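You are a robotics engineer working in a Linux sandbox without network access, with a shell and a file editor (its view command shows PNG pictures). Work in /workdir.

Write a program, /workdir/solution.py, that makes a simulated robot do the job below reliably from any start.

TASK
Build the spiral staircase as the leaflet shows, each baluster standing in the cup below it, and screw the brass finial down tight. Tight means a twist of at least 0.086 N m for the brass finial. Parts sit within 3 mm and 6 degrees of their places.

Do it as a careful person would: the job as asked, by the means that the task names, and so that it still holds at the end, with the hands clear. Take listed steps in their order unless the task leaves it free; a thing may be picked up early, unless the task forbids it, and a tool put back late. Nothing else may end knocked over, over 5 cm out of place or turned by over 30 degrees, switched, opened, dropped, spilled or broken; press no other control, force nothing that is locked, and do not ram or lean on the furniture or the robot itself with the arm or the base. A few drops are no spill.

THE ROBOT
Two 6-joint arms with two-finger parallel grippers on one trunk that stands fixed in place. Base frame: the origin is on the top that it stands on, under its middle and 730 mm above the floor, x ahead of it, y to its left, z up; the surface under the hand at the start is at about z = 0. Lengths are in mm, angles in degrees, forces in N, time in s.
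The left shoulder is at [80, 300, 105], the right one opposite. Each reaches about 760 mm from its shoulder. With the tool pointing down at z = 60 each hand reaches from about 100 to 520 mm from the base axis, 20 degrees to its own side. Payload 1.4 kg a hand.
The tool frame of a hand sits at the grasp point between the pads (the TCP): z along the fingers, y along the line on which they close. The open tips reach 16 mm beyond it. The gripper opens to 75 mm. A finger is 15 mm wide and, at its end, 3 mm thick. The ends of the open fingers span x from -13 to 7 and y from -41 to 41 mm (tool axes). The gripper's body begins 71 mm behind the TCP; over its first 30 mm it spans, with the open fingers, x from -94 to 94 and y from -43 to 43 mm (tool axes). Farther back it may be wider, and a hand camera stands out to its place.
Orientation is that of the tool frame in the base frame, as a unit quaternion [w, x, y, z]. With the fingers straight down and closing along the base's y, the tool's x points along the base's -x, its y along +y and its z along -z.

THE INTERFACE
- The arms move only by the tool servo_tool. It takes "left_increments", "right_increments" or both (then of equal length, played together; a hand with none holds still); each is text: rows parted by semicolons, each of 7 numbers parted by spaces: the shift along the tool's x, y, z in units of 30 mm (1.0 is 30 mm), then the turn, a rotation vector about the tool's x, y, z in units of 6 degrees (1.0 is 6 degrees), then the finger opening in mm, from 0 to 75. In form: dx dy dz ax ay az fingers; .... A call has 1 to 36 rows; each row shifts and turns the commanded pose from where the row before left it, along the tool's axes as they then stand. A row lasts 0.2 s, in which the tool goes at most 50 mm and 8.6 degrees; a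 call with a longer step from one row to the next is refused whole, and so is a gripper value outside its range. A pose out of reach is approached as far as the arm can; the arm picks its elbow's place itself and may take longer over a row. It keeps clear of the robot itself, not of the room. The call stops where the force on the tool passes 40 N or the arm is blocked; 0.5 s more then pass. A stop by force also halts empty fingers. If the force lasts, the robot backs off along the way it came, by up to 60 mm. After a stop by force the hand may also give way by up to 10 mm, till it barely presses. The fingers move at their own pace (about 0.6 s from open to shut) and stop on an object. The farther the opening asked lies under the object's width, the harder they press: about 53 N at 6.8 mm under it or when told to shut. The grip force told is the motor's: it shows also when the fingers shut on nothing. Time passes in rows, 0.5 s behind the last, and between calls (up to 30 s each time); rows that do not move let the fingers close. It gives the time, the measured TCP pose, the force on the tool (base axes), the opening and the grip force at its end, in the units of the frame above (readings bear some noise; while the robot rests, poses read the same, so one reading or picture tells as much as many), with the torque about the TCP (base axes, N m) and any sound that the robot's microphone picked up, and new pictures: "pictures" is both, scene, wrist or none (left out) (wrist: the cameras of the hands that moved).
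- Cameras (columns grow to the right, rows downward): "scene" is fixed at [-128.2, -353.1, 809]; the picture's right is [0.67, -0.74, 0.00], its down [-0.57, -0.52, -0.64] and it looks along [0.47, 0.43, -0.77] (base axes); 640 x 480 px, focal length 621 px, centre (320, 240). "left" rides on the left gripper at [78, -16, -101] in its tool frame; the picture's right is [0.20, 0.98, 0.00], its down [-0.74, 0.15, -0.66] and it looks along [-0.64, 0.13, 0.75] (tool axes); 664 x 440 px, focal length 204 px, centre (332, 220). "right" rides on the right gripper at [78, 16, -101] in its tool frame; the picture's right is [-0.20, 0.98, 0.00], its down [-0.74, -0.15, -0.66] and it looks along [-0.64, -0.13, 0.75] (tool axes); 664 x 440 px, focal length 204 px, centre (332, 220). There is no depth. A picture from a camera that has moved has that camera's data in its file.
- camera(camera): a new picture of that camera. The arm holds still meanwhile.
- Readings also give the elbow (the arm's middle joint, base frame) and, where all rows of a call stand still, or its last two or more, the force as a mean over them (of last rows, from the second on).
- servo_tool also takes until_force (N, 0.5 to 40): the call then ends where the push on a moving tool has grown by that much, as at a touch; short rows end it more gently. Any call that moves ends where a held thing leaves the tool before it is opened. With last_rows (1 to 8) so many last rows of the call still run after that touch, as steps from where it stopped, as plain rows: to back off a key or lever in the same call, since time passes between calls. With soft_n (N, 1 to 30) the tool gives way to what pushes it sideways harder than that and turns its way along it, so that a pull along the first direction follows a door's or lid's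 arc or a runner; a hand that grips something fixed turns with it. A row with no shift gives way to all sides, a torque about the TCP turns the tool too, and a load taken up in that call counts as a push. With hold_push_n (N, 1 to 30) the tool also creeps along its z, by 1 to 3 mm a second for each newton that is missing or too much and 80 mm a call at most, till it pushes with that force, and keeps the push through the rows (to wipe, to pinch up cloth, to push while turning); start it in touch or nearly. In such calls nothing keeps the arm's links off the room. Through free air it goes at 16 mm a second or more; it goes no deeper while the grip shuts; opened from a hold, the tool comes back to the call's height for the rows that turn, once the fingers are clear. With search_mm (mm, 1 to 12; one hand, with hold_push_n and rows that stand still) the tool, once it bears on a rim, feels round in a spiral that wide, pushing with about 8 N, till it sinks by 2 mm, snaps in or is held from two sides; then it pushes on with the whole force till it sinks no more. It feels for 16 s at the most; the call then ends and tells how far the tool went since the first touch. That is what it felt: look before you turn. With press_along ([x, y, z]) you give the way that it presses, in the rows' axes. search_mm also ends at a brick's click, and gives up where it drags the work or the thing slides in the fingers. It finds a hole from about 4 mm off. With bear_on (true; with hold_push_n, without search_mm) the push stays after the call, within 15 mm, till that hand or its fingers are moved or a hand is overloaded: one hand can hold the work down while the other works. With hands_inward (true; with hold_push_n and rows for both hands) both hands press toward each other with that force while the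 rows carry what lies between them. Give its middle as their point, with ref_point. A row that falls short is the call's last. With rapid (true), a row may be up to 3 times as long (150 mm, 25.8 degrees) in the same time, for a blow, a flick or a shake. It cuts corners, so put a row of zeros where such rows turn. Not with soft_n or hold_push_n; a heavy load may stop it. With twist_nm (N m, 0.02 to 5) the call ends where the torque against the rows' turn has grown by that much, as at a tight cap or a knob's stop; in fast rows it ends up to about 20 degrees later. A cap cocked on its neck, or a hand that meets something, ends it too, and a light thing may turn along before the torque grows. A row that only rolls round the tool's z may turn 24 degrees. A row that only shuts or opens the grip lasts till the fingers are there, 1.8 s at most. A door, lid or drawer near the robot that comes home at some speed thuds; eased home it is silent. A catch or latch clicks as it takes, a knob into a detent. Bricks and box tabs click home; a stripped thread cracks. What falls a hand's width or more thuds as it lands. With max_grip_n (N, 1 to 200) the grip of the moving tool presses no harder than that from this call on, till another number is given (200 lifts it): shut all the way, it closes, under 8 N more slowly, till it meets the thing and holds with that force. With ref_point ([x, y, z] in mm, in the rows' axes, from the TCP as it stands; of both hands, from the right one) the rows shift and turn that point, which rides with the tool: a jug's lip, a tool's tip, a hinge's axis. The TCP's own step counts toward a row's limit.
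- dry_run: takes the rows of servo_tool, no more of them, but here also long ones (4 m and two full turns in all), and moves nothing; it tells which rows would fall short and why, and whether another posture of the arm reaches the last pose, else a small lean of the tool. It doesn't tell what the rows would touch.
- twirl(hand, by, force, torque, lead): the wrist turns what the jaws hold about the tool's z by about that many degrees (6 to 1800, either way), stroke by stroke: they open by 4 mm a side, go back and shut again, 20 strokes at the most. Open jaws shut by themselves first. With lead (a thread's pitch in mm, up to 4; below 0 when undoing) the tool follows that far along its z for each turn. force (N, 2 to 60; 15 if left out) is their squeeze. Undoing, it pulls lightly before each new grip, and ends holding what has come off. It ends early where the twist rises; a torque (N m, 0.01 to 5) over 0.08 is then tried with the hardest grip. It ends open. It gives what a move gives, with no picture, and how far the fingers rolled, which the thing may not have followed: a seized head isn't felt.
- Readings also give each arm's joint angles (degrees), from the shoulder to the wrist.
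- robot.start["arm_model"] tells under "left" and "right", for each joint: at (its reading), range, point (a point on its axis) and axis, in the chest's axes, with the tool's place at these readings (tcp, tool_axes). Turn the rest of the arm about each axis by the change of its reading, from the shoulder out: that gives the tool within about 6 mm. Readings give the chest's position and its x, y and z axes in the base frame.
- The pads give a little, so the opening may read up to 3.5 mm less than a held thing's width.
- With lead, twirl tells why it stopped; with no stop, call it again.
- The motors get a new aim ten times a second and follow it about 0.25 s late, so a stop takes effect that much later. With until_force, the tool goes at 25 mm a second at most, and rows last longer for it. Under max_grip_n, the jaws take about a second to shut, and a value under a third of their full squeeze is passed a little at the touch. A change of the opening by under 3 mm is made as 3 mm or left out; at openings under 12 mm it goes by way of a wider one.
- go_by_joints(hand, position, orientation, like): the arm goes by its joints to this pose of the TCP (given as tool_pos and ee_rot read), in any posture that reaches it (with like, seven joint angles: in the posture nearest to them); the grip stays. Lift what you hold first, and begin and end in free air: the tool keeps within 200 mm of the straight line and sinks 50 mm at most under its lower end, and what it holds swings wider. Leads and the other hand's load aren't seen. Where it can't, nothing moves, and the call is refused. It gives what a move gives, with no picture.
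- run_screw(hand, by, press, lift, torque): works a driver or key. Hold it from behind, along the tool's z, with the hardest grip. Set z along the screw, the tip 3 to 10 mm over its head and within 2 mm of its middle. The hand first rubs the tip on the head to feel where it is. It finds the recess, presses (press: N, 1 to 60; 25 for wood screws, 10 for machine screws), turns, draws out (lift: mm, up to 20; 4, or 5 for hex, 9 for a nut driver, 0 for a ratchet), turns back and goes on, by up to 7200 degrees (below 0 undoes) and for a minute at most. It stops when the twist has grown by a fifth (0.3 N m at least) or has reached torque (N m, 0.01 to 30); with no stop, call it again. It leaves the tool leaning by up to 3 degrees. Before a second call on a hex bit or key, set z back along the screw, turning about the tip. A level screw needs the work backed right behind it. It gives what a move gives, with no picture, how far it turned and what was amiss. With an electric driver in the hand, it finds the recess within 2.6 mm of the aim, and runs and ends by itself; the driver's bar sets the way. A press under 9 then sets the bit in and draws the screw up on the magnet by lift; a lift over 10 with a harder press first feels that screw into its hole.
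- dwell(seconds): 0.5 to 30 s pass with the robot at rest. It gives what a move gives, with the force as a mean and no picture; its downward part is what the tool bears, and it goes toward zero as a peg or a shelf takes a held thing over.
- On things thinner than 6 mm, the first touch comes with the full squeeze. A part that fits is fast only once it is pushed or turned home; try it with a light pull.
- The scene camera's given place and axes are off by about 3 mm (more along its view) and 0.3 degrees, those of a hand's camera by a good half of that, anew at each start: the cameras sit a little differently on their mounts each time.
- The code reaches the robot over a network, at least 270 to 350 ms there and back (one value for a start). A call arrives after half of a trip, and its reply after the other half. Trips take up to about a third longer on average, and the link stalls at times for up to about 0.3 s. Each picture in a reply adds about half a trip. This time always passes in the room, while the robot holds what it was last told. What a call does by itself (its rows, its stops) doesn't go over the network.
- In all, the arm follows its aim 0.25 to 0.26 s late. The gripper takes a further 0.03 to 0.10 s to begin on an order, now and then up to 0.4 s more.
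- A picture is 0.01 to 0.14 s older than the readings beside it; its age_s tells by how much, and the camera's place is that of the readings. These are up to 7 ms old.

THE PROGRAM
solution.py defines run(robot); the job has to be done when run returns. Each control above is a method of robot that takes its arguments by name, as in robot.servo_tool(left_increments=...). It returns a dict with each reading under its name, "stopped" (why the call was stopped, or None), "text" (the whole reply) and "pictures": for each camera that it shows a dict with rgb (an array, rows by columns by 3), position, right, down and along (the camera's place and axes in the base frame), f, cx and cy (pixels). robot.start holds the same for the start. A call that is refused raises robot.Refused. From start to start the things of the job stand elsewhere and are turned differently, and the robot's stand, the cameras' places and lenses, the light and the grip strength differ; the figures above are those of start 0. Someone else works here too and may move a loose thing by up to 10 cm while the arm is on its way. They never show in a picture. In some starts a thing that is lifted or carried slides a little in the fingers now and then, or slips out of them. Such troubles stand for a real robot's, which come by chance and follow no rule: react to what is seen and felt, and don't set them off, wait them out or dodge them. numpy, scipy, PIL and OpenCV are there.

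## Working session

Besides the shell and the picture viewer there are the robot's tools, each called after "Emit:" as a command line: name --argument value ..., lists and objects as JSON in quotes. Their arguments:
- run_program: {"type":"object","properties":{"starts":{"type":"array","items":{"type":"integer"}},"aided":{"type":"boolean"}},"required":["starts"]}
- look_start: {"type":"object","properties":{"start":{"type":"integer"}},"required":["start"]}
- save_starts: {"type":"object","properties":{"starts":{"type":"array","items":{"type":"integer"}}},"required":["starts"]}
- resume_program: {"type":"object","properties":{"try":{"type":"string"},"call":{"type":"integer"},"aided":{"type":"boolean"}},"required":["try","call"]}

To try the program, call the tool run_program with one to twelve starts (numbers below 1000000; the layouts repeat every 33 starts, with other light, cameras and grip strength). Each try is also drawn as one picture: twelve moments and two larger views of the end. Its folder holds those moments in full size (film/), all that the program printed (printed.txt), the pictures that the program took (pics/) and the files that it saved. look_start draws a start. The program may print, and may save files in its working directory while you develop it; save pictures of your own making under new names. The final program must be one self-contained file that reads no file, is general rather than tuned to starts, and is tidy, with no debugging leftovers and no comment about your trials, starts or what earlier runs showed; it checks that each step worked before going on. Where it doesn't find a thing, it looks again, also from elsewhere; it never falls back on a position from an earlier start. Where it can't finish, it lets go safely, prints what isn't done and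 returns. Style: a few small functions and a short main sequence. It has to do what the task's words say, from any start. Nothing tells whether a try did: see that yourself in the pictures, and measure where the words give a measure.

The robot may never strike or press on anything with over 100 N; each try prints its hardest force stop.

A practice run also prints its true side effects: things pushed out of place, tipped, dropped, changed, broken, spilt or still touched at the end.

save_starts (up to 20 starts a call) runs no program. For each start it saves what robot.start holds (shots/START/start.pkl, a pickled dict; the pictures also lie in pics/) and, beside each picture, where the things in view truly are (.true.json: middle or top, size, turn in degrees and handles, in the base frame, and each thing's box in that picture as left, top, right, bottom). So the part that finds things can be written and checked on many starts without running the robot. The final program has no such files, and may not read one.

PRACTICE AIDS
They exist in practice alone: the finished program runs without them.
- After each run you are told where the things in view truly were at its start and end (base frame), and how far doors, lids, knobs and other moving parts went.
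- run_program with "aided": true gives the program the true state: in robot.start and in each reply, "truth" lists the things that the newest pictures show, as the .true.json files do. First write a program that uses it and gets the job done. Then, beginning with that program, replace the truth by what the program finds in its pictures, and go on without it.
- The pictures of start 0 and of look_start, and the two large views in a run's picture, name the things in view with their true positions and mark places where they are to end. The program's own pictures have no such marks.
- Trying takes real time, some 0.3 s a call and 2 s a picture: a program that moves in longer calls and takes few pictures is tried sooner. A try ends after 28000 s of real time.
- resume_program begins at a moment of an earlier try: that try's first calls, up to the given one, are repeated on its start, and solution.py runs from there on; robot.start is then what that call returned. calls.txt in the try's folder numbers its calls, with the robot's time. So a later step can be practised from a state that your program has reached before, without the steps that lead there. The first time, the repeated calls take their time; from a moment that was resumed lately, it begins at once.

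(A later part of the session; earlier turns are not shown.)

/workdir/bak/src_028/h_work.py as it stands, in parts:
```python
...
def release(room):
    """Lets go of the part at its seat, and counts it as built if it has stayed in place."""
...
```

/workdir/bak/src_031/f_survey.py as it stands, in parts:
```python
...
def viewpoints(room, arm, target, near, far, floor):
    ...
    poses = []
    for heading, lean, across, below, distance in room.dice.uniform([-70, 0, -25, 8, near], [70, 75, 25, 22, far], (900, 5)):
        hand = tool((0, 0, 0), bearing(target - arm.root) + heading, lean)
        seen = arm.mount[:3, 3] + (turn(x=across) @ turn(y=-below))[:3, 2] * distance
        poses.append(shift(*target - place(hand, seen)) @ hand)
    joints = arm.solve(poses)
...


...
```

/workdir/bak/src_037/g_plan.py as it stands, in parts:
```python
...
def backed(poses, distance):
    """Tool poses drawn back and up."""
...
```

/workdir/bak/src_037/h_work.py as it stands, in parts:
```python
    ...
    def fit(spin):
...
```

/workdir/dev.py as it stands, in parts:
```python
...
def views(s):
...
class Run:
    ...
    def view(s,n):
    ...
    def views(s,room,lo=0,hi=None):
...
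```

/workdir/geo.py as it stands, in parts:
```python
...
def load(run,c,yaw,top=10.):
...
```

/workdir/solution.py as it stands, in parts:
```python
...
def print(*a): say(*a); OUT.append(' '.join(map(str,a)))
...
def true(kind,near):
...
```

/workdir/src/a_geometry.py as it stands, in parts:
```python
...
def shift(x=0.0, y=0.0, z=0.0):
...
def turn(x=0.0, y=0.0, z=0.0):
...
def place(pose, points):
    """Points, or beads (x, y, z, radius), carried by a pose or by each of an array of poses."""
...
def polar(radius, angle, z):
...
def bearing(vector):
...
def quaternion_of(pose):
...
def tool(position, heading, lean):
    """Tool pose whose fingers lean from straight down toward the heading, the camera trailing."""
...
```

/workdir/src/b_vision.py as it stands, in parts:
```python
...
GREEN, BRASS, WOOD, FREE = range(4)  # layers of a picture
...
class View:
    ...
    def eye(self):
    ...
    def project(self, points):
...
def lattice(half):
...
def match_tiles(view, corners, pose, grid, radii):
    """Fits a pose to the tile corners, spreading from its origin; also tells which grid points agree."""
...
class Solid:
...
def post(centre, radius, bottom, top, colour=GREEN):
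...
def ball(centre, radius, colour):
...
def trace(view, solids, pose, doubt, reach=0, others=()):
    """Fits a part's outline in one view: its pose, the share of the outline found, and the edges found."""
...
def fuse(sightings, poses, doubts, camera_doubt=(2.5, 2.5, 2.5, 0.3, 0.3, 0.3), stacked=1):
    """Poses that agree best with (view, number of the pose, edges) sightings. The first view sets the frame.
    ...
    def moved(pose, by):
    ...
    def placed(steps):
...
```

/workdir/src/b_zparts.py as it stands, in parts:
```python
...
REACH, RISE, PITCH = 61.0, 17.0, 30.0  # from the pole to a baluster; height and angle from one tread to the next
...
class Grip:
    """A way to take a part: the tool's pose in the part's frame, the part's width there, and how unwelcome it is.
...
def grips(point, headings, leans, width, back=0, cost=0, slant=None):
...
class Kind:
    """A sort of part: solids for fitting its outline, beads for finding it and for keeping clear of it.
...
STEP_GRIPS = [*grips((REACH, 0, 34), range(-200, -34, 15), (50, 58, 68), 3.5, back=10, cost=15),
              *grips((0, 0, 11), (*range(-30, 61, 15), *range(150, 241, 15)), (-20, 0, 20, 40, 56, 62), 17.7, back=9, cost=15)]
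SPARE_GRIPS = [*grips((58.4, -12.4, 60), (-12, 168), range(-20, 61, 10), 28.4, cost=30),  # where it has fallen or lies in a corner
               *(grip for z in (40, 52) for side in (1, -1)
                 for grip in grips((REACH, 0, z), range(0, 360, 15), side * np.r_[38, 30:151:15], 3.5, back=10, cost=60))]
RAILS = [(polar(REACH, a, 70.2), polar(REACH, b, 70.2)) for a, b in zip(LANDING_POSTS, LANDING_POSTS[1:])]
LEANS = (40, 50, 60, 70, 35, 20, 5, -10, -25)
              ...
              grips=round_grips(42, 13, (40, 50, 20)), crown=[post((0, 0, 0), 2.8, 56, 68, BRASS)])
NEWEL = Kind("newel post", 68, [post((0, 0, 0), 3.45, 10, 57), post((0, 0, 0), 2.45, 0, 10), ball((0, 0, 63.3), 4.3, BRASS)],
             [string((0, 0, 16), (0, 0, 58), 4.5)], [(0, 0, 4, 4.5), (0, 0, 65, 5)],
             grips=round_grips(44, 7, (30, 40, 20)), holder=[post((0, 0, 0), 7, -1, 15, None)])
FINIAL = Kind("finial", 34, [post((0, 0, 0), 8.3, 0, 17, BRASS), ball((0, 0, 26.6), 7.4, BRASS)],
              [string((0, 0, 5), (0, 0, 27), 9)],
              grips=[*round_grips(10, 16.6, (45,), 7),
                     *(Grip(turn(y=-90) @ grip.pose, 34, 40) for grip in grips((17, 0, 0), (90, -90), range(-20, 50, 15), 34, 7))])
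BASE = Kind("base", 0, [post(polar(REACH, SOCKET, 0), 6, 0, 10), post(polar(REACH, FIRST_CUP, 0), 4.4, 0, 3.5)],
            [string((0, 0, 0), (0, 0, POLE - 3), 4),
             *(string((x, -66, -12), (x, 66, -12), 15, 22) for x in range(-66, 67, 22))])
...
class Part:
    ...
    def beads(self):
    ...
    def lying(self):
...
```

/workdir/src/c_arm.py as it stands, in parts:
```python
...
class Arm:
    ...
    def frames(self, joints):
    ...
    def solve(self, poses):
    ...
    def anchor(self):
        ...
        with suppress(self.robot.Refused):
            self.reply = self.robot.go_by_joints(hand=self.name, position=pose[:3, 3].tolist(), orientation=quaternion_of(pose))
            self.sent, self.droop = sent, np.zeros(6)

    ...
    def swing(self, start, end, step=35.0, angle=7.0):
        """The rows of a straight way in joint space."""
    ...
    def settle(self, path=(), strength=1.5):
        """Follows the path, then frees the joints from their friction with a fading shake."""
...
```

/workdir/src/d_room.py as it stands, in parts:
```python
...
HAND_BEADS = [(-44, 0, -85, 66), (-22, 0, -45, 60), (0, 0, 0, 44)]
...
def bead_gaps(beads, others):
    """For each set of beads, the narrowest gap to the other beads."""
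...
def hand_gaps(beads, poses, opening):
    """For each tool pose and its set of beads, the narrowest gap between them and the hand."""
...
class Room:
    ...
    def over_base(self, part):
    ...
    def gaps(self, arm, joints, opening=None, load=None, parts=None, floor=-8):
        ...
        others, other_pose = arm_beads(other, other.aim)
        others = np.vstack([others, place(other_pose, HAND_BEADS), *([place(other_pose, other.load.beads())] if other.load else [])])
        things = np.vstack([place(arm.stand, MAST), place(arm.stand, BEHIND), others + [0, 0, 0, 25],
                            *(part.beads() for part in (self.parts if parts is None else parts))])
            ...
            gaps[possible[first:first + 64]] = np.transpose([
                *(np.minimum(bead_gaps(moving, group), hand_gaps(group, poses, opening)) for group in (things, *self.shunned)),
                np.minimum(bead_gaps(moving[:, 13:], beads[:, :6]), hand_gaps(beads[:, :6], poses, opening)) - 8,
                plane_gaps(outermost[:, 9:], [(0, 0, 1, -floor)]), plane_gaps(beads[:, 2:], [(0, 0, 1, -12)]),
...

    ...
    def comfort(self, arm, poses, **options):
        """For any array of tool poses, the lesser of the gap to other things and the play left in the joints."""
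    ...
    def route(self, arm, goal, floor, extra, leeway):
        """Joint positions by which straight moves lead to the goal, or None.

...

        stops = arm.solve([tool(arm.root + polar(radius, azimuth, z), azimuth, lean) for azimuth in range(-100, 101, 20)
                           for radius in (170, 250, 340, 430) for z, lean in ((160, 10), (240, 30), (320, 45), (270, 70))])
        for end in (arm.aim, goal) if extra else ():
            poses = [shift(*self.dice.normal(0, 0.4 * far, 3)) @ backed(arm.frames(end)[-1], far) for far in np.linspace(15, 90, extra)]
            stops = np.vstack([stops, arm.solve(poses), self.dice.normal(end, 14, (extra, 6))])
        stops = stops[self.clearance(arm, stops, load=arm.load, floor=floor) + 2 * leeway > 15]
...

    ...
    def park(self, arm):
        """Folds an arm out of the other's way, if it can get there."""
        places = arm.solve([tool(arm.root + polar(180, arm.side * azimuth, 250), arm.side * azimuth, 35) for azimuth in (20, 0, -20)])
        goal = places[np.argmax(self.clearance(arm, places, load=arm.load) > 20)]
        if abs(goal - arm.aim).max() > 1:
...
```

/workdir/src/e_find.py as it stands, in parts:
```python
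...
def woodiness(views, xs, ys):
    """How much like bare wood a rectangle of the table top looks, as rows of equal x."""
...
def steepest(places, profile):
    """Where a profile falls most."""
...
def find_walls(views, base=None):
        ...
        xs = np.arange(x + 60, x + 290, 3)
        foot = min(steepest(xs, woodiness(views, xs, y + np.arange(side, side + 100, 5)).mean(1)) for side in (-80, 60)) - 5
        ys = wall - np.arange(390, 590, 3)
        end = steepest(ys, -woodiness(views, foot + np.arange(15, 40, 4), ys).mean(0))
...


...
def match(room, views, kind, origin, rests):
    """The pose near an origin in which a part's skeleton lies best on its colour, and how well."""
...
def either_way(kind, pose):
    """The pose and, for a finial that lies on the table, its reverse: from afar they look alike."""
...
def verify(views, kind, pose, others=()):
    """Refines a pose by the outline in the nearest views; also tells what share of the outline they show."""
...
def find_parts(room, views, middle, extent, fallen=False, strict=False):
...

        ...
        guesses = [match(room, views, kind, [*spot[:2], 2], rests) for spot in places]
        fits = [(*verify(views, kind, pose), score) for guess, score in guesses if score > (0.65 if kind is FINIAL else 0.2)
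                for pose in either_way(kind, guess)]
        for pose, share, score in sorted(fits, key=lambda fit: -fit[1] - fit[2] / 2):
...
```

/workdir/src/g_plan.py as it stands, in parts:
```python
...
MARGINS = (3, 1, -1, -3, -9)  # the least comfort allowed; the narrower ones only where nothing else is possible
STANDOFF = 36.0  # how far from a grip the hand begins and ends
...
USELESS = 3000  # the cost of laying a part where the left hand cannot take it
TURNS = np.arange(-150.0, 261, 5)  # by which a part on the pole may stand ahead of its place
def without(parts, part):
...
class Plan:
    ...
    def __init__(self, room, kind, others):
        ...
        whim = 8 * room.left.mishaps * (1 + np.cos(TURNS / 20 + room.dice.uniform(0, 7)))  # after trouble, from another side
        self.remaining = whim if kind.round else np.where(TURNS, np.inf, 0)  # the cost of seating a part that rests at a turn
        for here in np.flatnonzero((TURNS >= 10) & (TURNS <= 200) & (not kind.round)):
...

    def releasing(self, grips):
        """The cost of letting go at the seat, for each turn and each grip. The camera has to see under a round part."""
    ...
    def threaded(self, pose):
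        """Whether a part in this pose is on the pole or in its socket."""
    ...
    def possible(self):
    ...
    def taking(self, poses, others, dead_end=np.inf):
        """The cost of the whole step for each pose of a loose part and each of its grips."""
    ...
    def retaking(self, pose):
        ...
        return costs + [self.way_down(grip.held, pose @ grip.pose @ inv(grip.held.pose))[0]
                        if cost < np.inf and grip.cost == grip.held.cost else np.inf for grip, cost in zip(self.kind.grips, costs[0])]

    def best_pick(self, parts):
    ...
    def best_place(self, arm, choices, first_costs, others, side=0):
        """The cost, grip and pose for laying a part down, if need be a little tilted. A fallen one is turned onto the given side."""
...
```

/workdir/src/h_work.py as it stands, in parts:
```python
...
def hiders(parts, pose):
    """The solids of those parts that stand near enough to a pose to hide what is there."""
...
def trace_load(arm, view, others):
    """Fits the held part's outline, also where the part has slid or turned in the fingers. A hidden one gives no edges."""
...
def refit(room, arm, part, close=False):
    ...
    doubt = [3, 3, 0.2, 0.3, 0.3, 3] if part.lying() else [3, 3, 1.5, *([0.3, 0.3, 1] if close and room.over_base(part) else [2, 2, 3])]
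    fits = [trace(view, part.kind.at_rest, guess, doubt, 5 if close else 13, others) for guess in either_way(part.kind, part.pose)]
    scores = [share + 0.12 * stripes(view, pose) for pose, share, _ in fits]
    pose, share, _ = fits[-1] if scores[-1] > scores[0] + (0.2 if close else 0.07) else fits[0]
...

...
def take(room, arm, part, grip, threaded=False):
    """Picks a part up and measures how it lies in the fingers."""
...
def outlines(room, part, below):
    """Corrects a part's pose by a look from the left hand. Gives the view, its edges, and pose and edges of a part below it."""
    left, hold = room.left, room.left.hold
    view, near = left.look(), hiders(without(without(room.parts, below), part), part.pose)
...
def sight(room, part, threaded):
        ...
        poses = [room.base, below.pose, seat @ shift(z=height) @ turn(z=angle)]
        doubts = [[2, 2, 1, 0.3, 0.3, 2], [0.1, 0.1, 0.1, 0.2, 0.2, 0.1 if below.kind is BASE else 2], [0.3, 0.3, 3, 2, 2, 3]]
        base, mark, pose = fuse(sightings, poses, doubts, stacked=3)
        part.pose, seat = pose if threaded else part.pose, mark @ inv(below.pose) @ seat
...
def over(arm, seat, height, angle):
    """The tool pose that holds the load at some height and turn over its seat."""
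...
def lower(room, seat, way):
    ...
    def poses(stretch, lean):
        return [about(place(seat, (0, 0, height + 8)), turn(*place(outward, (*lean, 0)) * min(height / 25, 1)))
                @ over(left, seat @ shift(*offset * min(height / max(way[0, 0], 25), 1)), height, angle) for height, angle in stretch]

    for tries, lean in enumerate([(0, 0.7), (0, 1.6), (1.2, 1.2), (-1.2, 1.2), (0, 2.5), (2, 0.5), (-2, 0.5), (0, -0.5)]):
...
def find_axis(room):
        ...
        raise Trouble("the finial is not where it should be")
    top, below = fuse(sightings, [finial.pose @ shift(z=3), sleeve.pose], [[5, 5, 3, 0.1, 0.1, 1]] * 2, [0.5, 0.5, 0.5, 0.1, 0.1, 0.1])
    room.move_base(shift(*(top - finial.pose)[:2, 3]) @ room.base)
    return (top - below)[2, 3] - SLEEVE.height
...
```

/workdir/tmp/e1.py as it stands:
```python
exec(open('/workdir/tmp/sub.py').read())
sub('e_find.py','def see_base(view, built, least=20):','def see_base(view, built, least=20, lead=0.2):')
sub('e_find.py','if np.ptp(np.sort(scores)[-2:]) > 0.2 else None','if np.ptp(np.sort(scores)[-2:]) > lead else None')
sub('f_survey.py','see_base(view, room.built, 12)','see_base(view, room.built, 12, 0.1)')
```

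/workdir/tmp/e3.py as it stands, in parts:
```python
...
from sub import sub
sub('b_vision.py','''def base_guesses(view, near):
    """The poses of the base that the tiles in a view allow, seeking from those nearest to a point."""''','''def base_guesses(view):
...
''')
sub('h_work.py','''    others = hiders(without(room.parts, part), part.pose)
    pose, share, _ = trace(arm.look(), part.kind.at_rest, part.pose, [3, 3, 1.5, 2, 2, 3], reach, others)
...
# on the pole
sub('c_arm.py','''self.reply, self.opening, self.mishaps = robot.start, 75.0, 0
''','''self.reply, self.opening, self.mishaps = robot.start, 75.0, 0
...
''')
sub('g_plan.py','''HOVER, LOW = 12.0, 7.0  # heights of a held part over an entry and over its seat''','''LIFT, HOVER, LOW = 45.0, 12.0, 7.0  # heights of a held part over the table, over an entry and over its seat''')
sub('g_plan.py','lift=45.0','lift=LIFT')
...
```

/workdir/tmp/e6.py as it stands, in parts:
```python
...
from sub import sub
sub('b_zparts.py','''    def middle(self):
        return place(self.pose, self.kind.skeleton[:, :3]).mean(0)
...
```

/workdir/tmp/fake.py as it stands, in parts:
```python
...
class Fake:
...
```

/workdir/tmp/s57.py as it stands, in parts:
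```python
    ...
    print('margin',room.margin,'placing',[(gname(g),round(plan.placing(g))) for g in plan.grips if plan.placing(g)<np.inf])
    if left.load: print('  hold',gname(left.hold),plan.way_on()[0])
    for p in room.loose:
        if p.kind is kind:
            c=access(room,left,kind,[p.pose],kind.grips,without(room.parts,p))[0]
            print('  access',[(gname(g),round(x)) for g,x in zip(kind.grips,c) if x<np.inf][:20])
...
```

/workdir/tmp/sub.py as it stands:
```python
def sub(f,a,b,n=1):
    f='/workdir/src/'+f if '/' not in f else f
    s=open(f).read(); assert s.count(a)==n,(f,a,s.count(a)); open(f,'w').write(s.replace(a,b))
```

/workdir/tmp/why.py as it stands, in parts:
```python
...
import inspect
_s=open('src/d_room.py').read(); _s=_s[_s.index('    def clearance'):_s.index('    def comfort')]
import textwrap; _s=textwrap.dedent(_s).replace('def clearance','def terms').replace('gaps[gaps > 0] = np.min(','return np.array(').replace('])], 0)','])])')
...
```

```bash
cd /workdir && cat > tmp/e2.py <<'EOF'
E={
('b_vision.py',174):'''        radii = [(1.5, 4), (2.5, 2), (3.5, 1.5), (5, 1), (9, 1), (9, 0.5)]
        pose, agree = match_tiles(view, corners, pose, lattice(6), radii)''',
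('b_vision.py',287):'''        stray = ((moves / np.r_[[reach] * 3, doubt[3:]] / [1, 1, 1, 3, 3, 3]) ** 2).sum(1)
        best = moves[np.argsort(0.04 * stray - support)[:12]]''',
('b_vision.py',343):'''        errors = [moved(view.pose, by) @ inv(view.pose) for view, by in zip(views[1:], turns.reshape(-1, 6))]
        error = dict(zip(views, [np.eye(4), *errors]))''',
('b_vision.py',345):'''        found = [((view.project(place(error[view] @ now[i], points)) - pixels) * normals).sum(1) + halo[colours]''',
('b_vision.py',349):'''    fit = least_squares(misses, 0 * spread, method="lm", max_nfev=12 * len(spread))
    return placed((fit.x * spread)[:6 * len(poses)])''',
('b_zparts.py',33):'''    Once the fingers have closed it counts as its `held` grip: a slanted one turns the part, and a round part has
    no front."""''',
('b_zparts.py',62):'''        self.at_rest, self.seated = [*solids, *holder], [*solids, *crown]  # with what shows close by, before and after''',
('b_zparts.py',79):'''              *grips((0, 0, 11), (*range(-30, 61, 15), *range(150, 241, 15)), (-20, 0, 20, 40, 56, 62), 17.7,
                     back=9, cost=15)]''',
('b_zparts.py',80):'''SPARE_GRIPS = [*grips((58.4, -12.4, 60), (-12, 168), range(-20, 61, 10), 28.4, cost=30),  # for a fallen or cornered one''',
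('b_zparts.py',82):'''                 for grip in grips((REACH, 0, z), range(0, 360, 15), side * np.r_[38, 30:151:15], 3.5,
                                   back=10, cost=60))]''',
('b_zparts.py',99):'''NEWEL = Kind("newel post", 68,
             [post((0, 0, 0), 3.45, 10, 57), post((0, 0, 0), 2.45, 0, 10), ball((0, 0, 63.3), 4.3, BRASS)],''',
('b_zparts.py',105):'''                     *(Grip(turn(y=-90) @ grip.pose, 34, 40)
                       for grip in grips((17, 0, 0), (90, -90), range(-20, 50, 15), 34, 7))])''',
('b_zparts.py',126):'''        likeness = [rest[2, :3] @ self.pose[2, :3] for rest in self.kind.rests[1:]]
        return 1 if self.kind.round else 1 + int(np.argmax(likeness))''',
('c_arm.py',65):'''            self.reply = self.robot.go_by_joints(hand=self.name, position=pose[:3, 3].tolist(),
                                                 orientation=quaternion_of(pose))''',
('c_arm.py',159):'''        refined = [base @ shift(*by[:3]) @ turn(*by[3:]) for base, by in zip(bases[1:], x[17:].reshape(-1, 6))]
        return np.array([bases[0], *refined])''',
('d_room.py',98):'''        """For each joint position, the gaps to all sorts of obstacles. load: a part, posed in the tool's frame."""''',
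('d_room.py',102):'''        others = np.vstack([others, place(other_pose, HAND_BEADS),
                            *([place(other_pose, other.load.beads())] if other.load else [])])''',
('d_room.py',113):'''                *(np.minimum(bead_gaps(moving, group), hand_gaps(group, poses, opening))
                  for group in (things, *self.shunned)),''',
('d_room.py',138):'''                           for radius in (170, 250, 340, 430)
                           for z, lean in ((160, 10), (240, 30), (320, 45), (270, 70))])''',
('d_room.py',140):'''            poses = [shift(*self.dice.normal(0, 0.4 * far, 3)) @ backed(arm.frames(end)[-1], far)
                     for far in np.linspace(15, 90, extra)]''',
('d_room.py',158):'''                legs = zip(route, route[1:])
                return arm.settle([row for start, end in legs for row in (*arm.swing(start, end), end)])''',
('d_room.py',163):'''        places = arm.solve([tool(arm.root + polar(180, arm.side * azimuth, 250), arm.side * azimuth, 35)
                            for azimuth in (20, 0, -20)])''',
('e_find.py',31):'''        foot = min(steepest(xs, woodiness(views, xs, y + np.arange(side, side + 100, 5)).mean(1))
                   for side in (-80, 60)) - 5''',
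('e_find.py',74):'''    beads = np.pad(points.reshape(-1, 1, 3), ((0, 0), (0, 0), (0, 1)))
    gaps = bead_gaps(beads, np.vstack([part.beads() for part in room.parts]))''',
('e_find.py',110):'''    nearest = np.take(views, np.argsort(clear)[:-6:-1])
    fits = [(view, *trace(view, kind.at_rest, pose, [3] * 6, 6, others)) for view in nearest]''',
('e_find.py',124):'''        rests = kind.rests if fallen else kind.rests[1:] if kind is FINIAL else kind.rests[:1 if standing else 2]''',
('e_find.py',129):'''        fits = [(*verify(views, kind, pose), score) for guess, score in guesses
                if score > (0.65 if kind is FINIAL else 0.2)''',
('f_survey.py',10):'''    tries = room.dice.uniform([-70, 0, -wide, 8, near], [70, 75, wide, wide - 3, far], (900, 5))
    for heading, lean, across, below, distance in tries:''',
('f_survey.py',11):'''        hand = tool((0, 0, 0), bearing(target - arm.root) + heading, lean)
        ray = (turn(x=across) @ turn(y=-below))[:3, 2]''',
('f_survey.py',114):'''    guesses = [match(room, views, kind, place(seat, (0, 0, z)), kind.rests[:1]) for z in np.arange(0, entry, 5)]''',
('f_survey.py',123):'''    """Looks for a missing part: on the pole, where it last was, all over the table. A doubtful find comes last."""''',
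('g_plan.py',15):'''    """The cost of a comfort: infinite where it is less than the margin."""
    cost = (np.maximum(14 - comfort, 0) / 2.5) ** 2 + 10 * np.maximum(3 - comfort, 0)
    return np.where(comfort > margin, cost, np.inf)''',
('g_plan.py',31):'''        way_in = [backed(tools, distance) for distance in np.linspace(0, STANDOFF, 4)]
        coming = room.comfort(arm, way_in, opening=opening, parts=others)''',
('g_plan.py',51):'''        # The cost of seating a part that rests at each turn. After trouble, a round one comes from another side.
        whim = 8 * room.left.mishaps * (1 + np.cos(TURNS / 20 + room.dice.uniform(0, 7)))''',
('g_plan.py',52):'''        self.remaining = whim if kind.round else np.where(TURNS, np.inf, 0)''',
('g_plan.py',87):'''        """The cost and the steps of the best way to just over the seat: from a pose on the pole, or from the entry."""''',
('g_plan.py',88):'''        release = self.release[:, self.grips.index(grip)] if grip in self.grips else self.releasing([grip])[:, 0]
        endings = self.remaining + release''',
('g_plan.py',128):'''                        if cost < np.inf and grip.cost == grip.held.cost else np.inf
                        for grip, cost in zip(self.kind.grips, costs[0])]''',
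('g_plan.py',138):'''        """Arm, part, grip and new resting pose of the best way to put a part within the left hand's means, or None."""''',
('g_plan.py',142):'''            cornered = self.room.margin < MARGINS[0] and not self.kind.round
            choices = self.kind.grips + SPARE_GRIPS * (fallen or cornered)''',
('g_plan.py',145):'''            choices = [choices[i] for i in best]
            options += [(*self.best_place(arm, choices, costs[best], others, side * fallen), arm, part)''',
('g_plan.py',151):'''        """Cost, grip and pose for laying a part down, if need be a little tilted; a fallen one on the given side."""''',
('g_plan.py',163):'''                next_costs = self.taking(poses, others, 300 + 200 * side)
                costs += next_costs.min(1, initial=400 + 200 * side if side else USELESS)[:, None]''',
('h_work.py',27):'''    """Fits the held part's outline, also where it has slid or turned in the fingers. A hidden one gives no edges."""''',
('h_work.py',29):'''        guesses = [arm.pose() @ motion @ arm.load.pose for motion in motions]
        fits = [trace(view, kind.solids, guess, [2, 2, 2, 3, 3, 3], 8, others) for guess in guesses]''',
('h_work.py',39):'''            pose = across(view, arm.pose() @ arm.load.pose, moved[0]) if kind.round else moved[0]
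            arm.load.pose = arm.grasp = inv(arm.pose()) @ pose''',
('h_work.py',52):'''    """Corrects a loose part's pose by a look from the hand, only a little from close by. Tells whether it is there."""''',
('h_work.py',54):'''    turn_doubt = [0.3, 0.3, 1] if close and room.over_base(part) else [2, 2, 3]
    doubt = [3, 3, 0.2, 0.3, 0.3, 3] if part.lying() else [3, 3, 1.5, *turn_doubt]''',
('h_work.py',55):'''    fits = [trace(view, part.kind.at_rest, guess, doubt, 5 if close else 13, others)
            for guess in either_way(part.kind, part.pose)]''',
('h_work.py',158):'''    """Corrects a part's pose by a look from the left hand. Gives the view, its edges, and those of a part below it.

    The pose of that part, as it shows, comes before its edges."""''',
('h_work.py',162):'''    if left.load:
        pose, share, edges = trace_load(left, view, behind)
    else:
        pose, share, edges = trace(view, part.kind.solids, part.pose, [2] * 6, 8, behind)''',
('h_work.py',194):'''    sightings = [(view, index, found) for index, found in enumerate((tiles, mark_edges, edges)[:2 + threaded]) if found]''',
('h_work.py',197):'''        doubts = [[2, 2, 1, 0.3, 0.3, 2], [0.1, 0.1, 0.1, 0.2, 0.2, 0.1 if below.kind is BASE else 2],
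                  [0.3, 0.3, 3, 2, 2, 3]]''',
('h_work.py',292):'''                @ over(left, seat @ shift(*offset * min(height / max(way[0, 0], 25), 1)), height, angle)
                for height, angle in stretch]''',
('h_work.py',294):'''    leans = [(0, 0.7), (0, 1.6), (1.2, 1.2), (-1.2, 1.2), (0, 2.5), (2, 0.5), (-2, 0.5), (0, -0.5)]
    for tries, lean in enumerate(leans):''',
('h_work.py',379):'''        elif (room.margin <= MARGINS[min(room.restaged, 3)] and plan.possible()
              and not (begun and plan.threaded(begun[0].pose))):''',
('h_work.py',417):'''            others = hiders(without(room.built, part), pose)
            _, share, edges = trace(view, part.kind.solids, pose, [4, 4, 3, 0.1, 0.1, 1], 12, others)''',
('h_work.py',422):'''    top, below = fuse(sightings, [finial.pose @ shift(z=3), sleeve.pose], [[5, 5, 3, 0.1, 0.1, 1]] * 2,
                      [0.5, 0.5, 0.5, 0.1, 0.1, 0.1])''',
('h_work.py',488):'''        astray = max(off, abs(height)) > 5 or (abs(turned) > 9 and not part.kind.round)
        if share and (share < part.kind.share or astray):''',
}
for f in {f for f,_ in E}:
    L=open('/workdir/src/'+f).read().split('\n')
    for (g,n),t in E.items():
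        if g==f: assert len(L[n-1])>120,(f,n); L[n-1]=t
    open('/workdir/src/'+f,'w').write('\n'.join(L))
exec(open('/workdir/tmp/sub.py').read())
sub('h_work.py','''Gives the view, its edges, and those of a part below it.

    The pose of that part, as it shows, comes before its edges."""''','''

    Gives the view, the part's edges, and the pose and the edges of a part below it."""''')
sub('h_work.py','from the left hand. \n','from the left hand.\n')
EOF
python tmp/e2.py; awk 'length>120 {print FILENAME":"FNR": "$0}' src/[a-y]_*.py; diff -r bak/src_047 src | grep -c '^>' ; export OMP_NUM_THREADS=1; ./mk.sh 'LIMIT=99;TROUBLES=14' && python tmp/fake.py 0 | tail -3 | cut -c1-200; python tmp/s56.py; timeout 400 python tmp/plan.py 2 25 | cut -c1-400
```

```text
108
2184 solution.py
  38     0 study  left .. 10
 102     0 Not done: the left camera does not make out the base.

12
left 96
right 4
['newel post', 'tread', 'tread', 'tread', 'tread', 'tread', 'tread', 'tread', 'landing']
1.2710059427665357
2 30 ne ~0/40 d0 c0|tr 78/60 d40 c40>78/-10 d0|tr 78/40 d0 c3|tr 78/35 d0 c3|tr 78/35 d0 c2|tr 78/60 d0 c4|tr Sl(h30/20) 78/40 d0 c1|tr Sl(h15/20) -102/35 d95 c65>b-65/68 d0|la -36/40 d0 c0|sl ~0/50 d0 c16|fi b0/60 d0 c27
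25 29 ne ~0/20 d0 c1|tr -102/35 d0 c3|tr -102/35 d0 c3|tr 78/40 d45 c53>-102/5 d0|tr 78/40 d20 c68>b-155/50 d0|tr 78/50 d0 c2|tr Sr(-102/35) 78/40 d0 c1|tr Sl(h-150/-20) 78/35 d0 c0|la 90/50 d0 c0|sl -|fi b0/90 d0 c25
```

```bash
cd /workdir && ls && cp -r src bak/src_048 && wc -l src/*.py && cat tmp/plan.py | cut -c1-200 && cat mk.sh
```

```text
__pycache__
bak
dev.py
exp1.py
exp10.py
exp11.py
exp12.py
exp13.py
exp14.py
exp15.py
exp16.py
exp2.py
exp3.py
exp30.py
exp31.py
exp34.py
exp4.py
exp5.py
exp6.py
exp7.py
exp8.py
exp9.py
expbase.py
explib.py
geo.py
mk.sh
pics
runs
shots
solution.py
src
src_ctx4
start0
tmp
vis0.py
   150 src/a_geometry.py
   355 src/b_vision.py
   154 src/b_zparts.py
   170 src/c_arm.py
   175 src/d_room.py
   142 src/e_find.py
   157 src/f_survey.py
   186 src/g_plan.py
   516 src/h_work.py
    66 src/i_main.py
   112 src/z_dev.py
  2183 total
exec(open('dev.py').read())
CEN={'stair tread':(TREAD,(29.5,6.4,36.5)),'stair landing':(LANDING,(29.5,21,36.5)),'pole sleeve':(SLEEVE,(0,0,28)),'newel post':(NEWEL,(0,0,34)),'brass finial':(FINIAL,(0,0,17))}
def alltruth(s):
    T={}
    for f in glob.glob(f'shots/{s}/pics/*.true.json'):
        for t in json.load(open(f))['things']: T[t['name'],tuple(t['centre'])]=t
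    return list(T.values())
def true_room(s):
    class R: start=pickle.load(open(f'shots/{s}/start.pkl','rb'))
    room=Room(R); T=alltruth(s); b=[t for t in T if t['name']=='tiled stair base'][0]
    room.built=[Part(BASE,shift(*b['centre'][:2],DECK)@turn(z=b['yaw']))]
    sl=[t for t in T if 'sleeve' in t['name'] or 'newel' in t['name']]
    x0,y0=(sl[0]['centre'][0],sl[0]['centre'][1]+50*('newel' in sl[0]['name'])) if sl else (242,{6:120,25:320}[s])
    for t in T:
        if t['name'] in CEN:
            k,c=CEN[t['name']]
            if k.round: P=turn(z=t['yaw'] if k is not FINIAL else (s*97)%360)@turn(y=t['tilt'])
            else:
                r=rotation(k.rests[1]); P=turn(*unit(r)*t['tilt']); P=turn(z=t['yaw']-bearing(P[:3,0]))@P
            room.loose.append(Part(k,shift(*t['centre'])@P@shift(*-np.array(c))))
    e=y0-322; room.walls=[[(0,-1,0,y0+345)],[(-1,0,.2,x0+283),(0,-1,0,y0-140),(0,0,1,-275)],[(0,1,0,-(e-15)),(0,0,1,-88),(-1,0,0,x0+160)],[(-1,0,.2,x0+283),(0,1,0,-(e-25))],[(0,1,0,-e),(0,0,1,-20),(-1
    for a in room.arms: a.aim=a.solve(tool(a.root+polar(180,20*a.side*(a.side<0),250),20*a.side*(a.side<0),35))
    return room
def gname(g): return '~'*(g.held is not g)+gname0(g.held)
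def gname0(g): return '%s%.0f/%.0f'%('h' if g.width==17.7 else 'e' if g.width==28.4 else 'b' if g.cost else '',bearing(-g.pose[:3,0]) if abs(g.pose[2,2])>.99 else bearing(g.pose[:3,1])-90,np.degrees(n
if __name__=='__main__' and len(sys.argv)>1:
  for s in map(int,sys.argv[1:]):
    room=true_room(s); t0=time.time(); out=[]
    for kind in (NEWEL,*[TREAD]*7,LANDING,SLEEVE,FINIAL):
        parts=[p for p in room.loose if p.kind is kind]; note=''; pick=0
        for i in range(3*bool(parts)):
            pick=move=None
            for room.margin in MARGINS:
                plan=Plan(room,kind,room.parts); pick=plan.best_pick(parts)
                if pick: break
                move=plan.possible() and plan.best_restaging(parts)
                if move: break
            if room.margin<3: note+=' m%d'%room.margin
            if pick or not move: break
            arm,part,g,pose=move; note+=' S%s(%s)'%(arm.name[0],gname(g)); part.pose=pose
        if pick:
            part,g=pick; room.loose.remove(part); c,way=plan.way_down(g.held); d=0 if kind.round else way[-1,1]; note+=' %s d%d c%d'%(gname(g),d,c)
            for _ in range(4):
                if d:
                    part.pose=plan.seat@turn(z=d)
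                    for room.margin in MARGINS:
                        plan=Plan(room,kind,room.parts); pk=plan.best_pick([part])
                        if pk: break
                    if room.margin<3: note+=' m%d'%room.margin
                    if not pk: note+='>FAIL'; break
                    g=pk[1]; d=plan.way_down(g,part.pose)[1][-1,1]; note+='>%s d%d'%(gname(g),d)
        elif pick is None: note+=' FAIL %s'%[p.middle()[:2].round() for p in parts]; room.loose.remove(parts[0])
        else: note+=' -'
        room.built.append(Part(kind,room.next_seat(kind)[0])); out.append(kind.name[:2]+note)
    print(s,round(time.time()-t0),'|'.join(out),flush=True)
#!/bin/sh
# ./mk.sh final | ./mk.sh 'LIMIT=3;TROUBLES=2' [RUN CALL]
cd /workdir
if [ "$1" = final ]; then cat src/[a-y]_*.py > solution.py; else cat src/[a-z]_*.py > solution.py; echo "$1" >> solution.py; fi
if [ -n "$2" ]; then python - "$2" "$3" >> solution.py <<'PY'
import pickle,glob,sys,base64
e=[e for e in pickle.load(open(glob.glob('/workdir/runs/%s*'%sys.argv[1])[0]+'/log.pkl','rb')) if e['tag']=='state' and e['n']==int(sys.argv[2])][0]
print('STATE=%r'%base64.b64encode(e['blob']))
PY
fi
python -m py_compile solution.py && wc -l solution.py
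```

```bash
cd /workdir && export OMP_NUM_THREADS=1 && python - <<'E' | cut -c1-200
import glob,json
for s in (25,):
    T=set()
    for f in glob.glob(f'shots/{s}/pics/*.true.json'):
        for t in json.load(open(f))['things']: T.add((t['name'],tuple(t['centre'])))
    for t in sorted(T): print(t)
E
ls runs | tr '\n' ' ' | cut -c1-3000; tail -c 600 solution.py
```

```text
('brass finial', (340.0, 76.0, 14.0))
('cactus house footing', (320.0, -290.0, 56.0))
('crested ridge', (445.0, -290.0, 21.0))
('door gable', (435.0, -454.0, 74.0))
('glazed side panel', (433.0, -94.0, 45.0))
('newel post', (242.0, 270.0, 39.0))
('potting bench', (312.0, -475.0, 22.0))
('stair landing', (456.0, 517.0, 33.0))
('stair tread', (149.0, 386.0, 35.0))
('stair tread', (155.0, 149.0, 35.0))
('stair tread', (270.0, 71.0, 42.0))
('stair tread', (294.0, 582.0, 35.0))
('stair tread', (362.0, 168.0, 42.0))
('stair tread', (454.0, 168.0, 42.0))
('stair tread', (530.0, 18.0, 35.0))
('tiled stair base', (357.0, 325.0, 109.0))
003_start1 004_start7 005_start11 006_start1 007_start22 008_start22 009_start22 010_start22 011_start0 012_start0 013_start0 014_start26 015_start26 016_start26 017_start26 018_start26 019_start26 020_start26 021_start26 022_start26 023_start26 024_start0 024_start1 024_start12 024_start17 024_start20 024_start25 024_start26 024_start28 024_start3 024_start31 024_start6 024_start7 025_start26 025_start3 026_start0 026_start14 026_start2 026_start20 026_start25 026_start7 027_start0 027_start14 027_start25 027_start3 027_start7 028_start0 028_start14 028_start25 028_start26 028_start3 028_start7 029_start0 029_start10 029_start14 029_start18 029_start25 029_start26 029_start3 029_start7 030_start18 031_start18 032_start26 033_start26 034_start26 035_start26 036_start0 036_start1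 036_start10 036_start14 036_start18 036_start2 036_start24 036_start25 036_start3 036_start4 036_start7 036_start9 037_start11 037_start12 037_start13 037_start15 037_start16 037_start17 037_start19 037_start20 037_start21 037_start5 037_start6 037_start8 038_start6 039_start5 040_start0 040_start1 040_start11 040_start14 040_start2 040_start21 040_start4 040_start5 040_start6 040_start7 040_start8 040_start9 041_start0 041_start1 041_start22 041_start23 041_start26 041_start27 041_start28 041_start29 041_start30 041_start31 041_start32 041_start6 042_start0 042_start10 042_start12 042_start13 042_start15 042_start16 042_start17 042_start18 042_start3 042_start30 042_start32 042_start8 043_start30 044_start35 044_start37 044_start38 044_start40 044_start42 044_start44 044_start47 044_start52 044_start53 044_start54 044_start57 044_start58 045_start58 046_start58 047_start35 
ith('Trouble') for o in OUT),OUT[-1:]); pickle.dump(LOG,open('log.pkl','wb'))
def stack(tag):
    T=sorted([t for t in REC.truth if t['centre'][2]>45],key=lambda t:t['centre'][2]); b=[t for t in T if 'base' in t['name']]
    if b: say('   STACK',tag,b[0]['centre'][:2],b[0]['yaw'],*('%s%d:%d/%d'%(t['name'].split()[-1][0],t['centre'][2],wrap(t['yaw']-b[0]['yaw']+75-30*round((t['centre'][2]-50)/17)) if 'stair' in t['name'] else t['yaw'],t['tilt']) for t in T if t is not b[0]))
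for _n in ('find_axis','untwist','inspect'): spy(_n,False,lambda r,*a,_n=_n:stack(_n+' '+brief(r)))
LIMIT=99;TROUBLES=14
```

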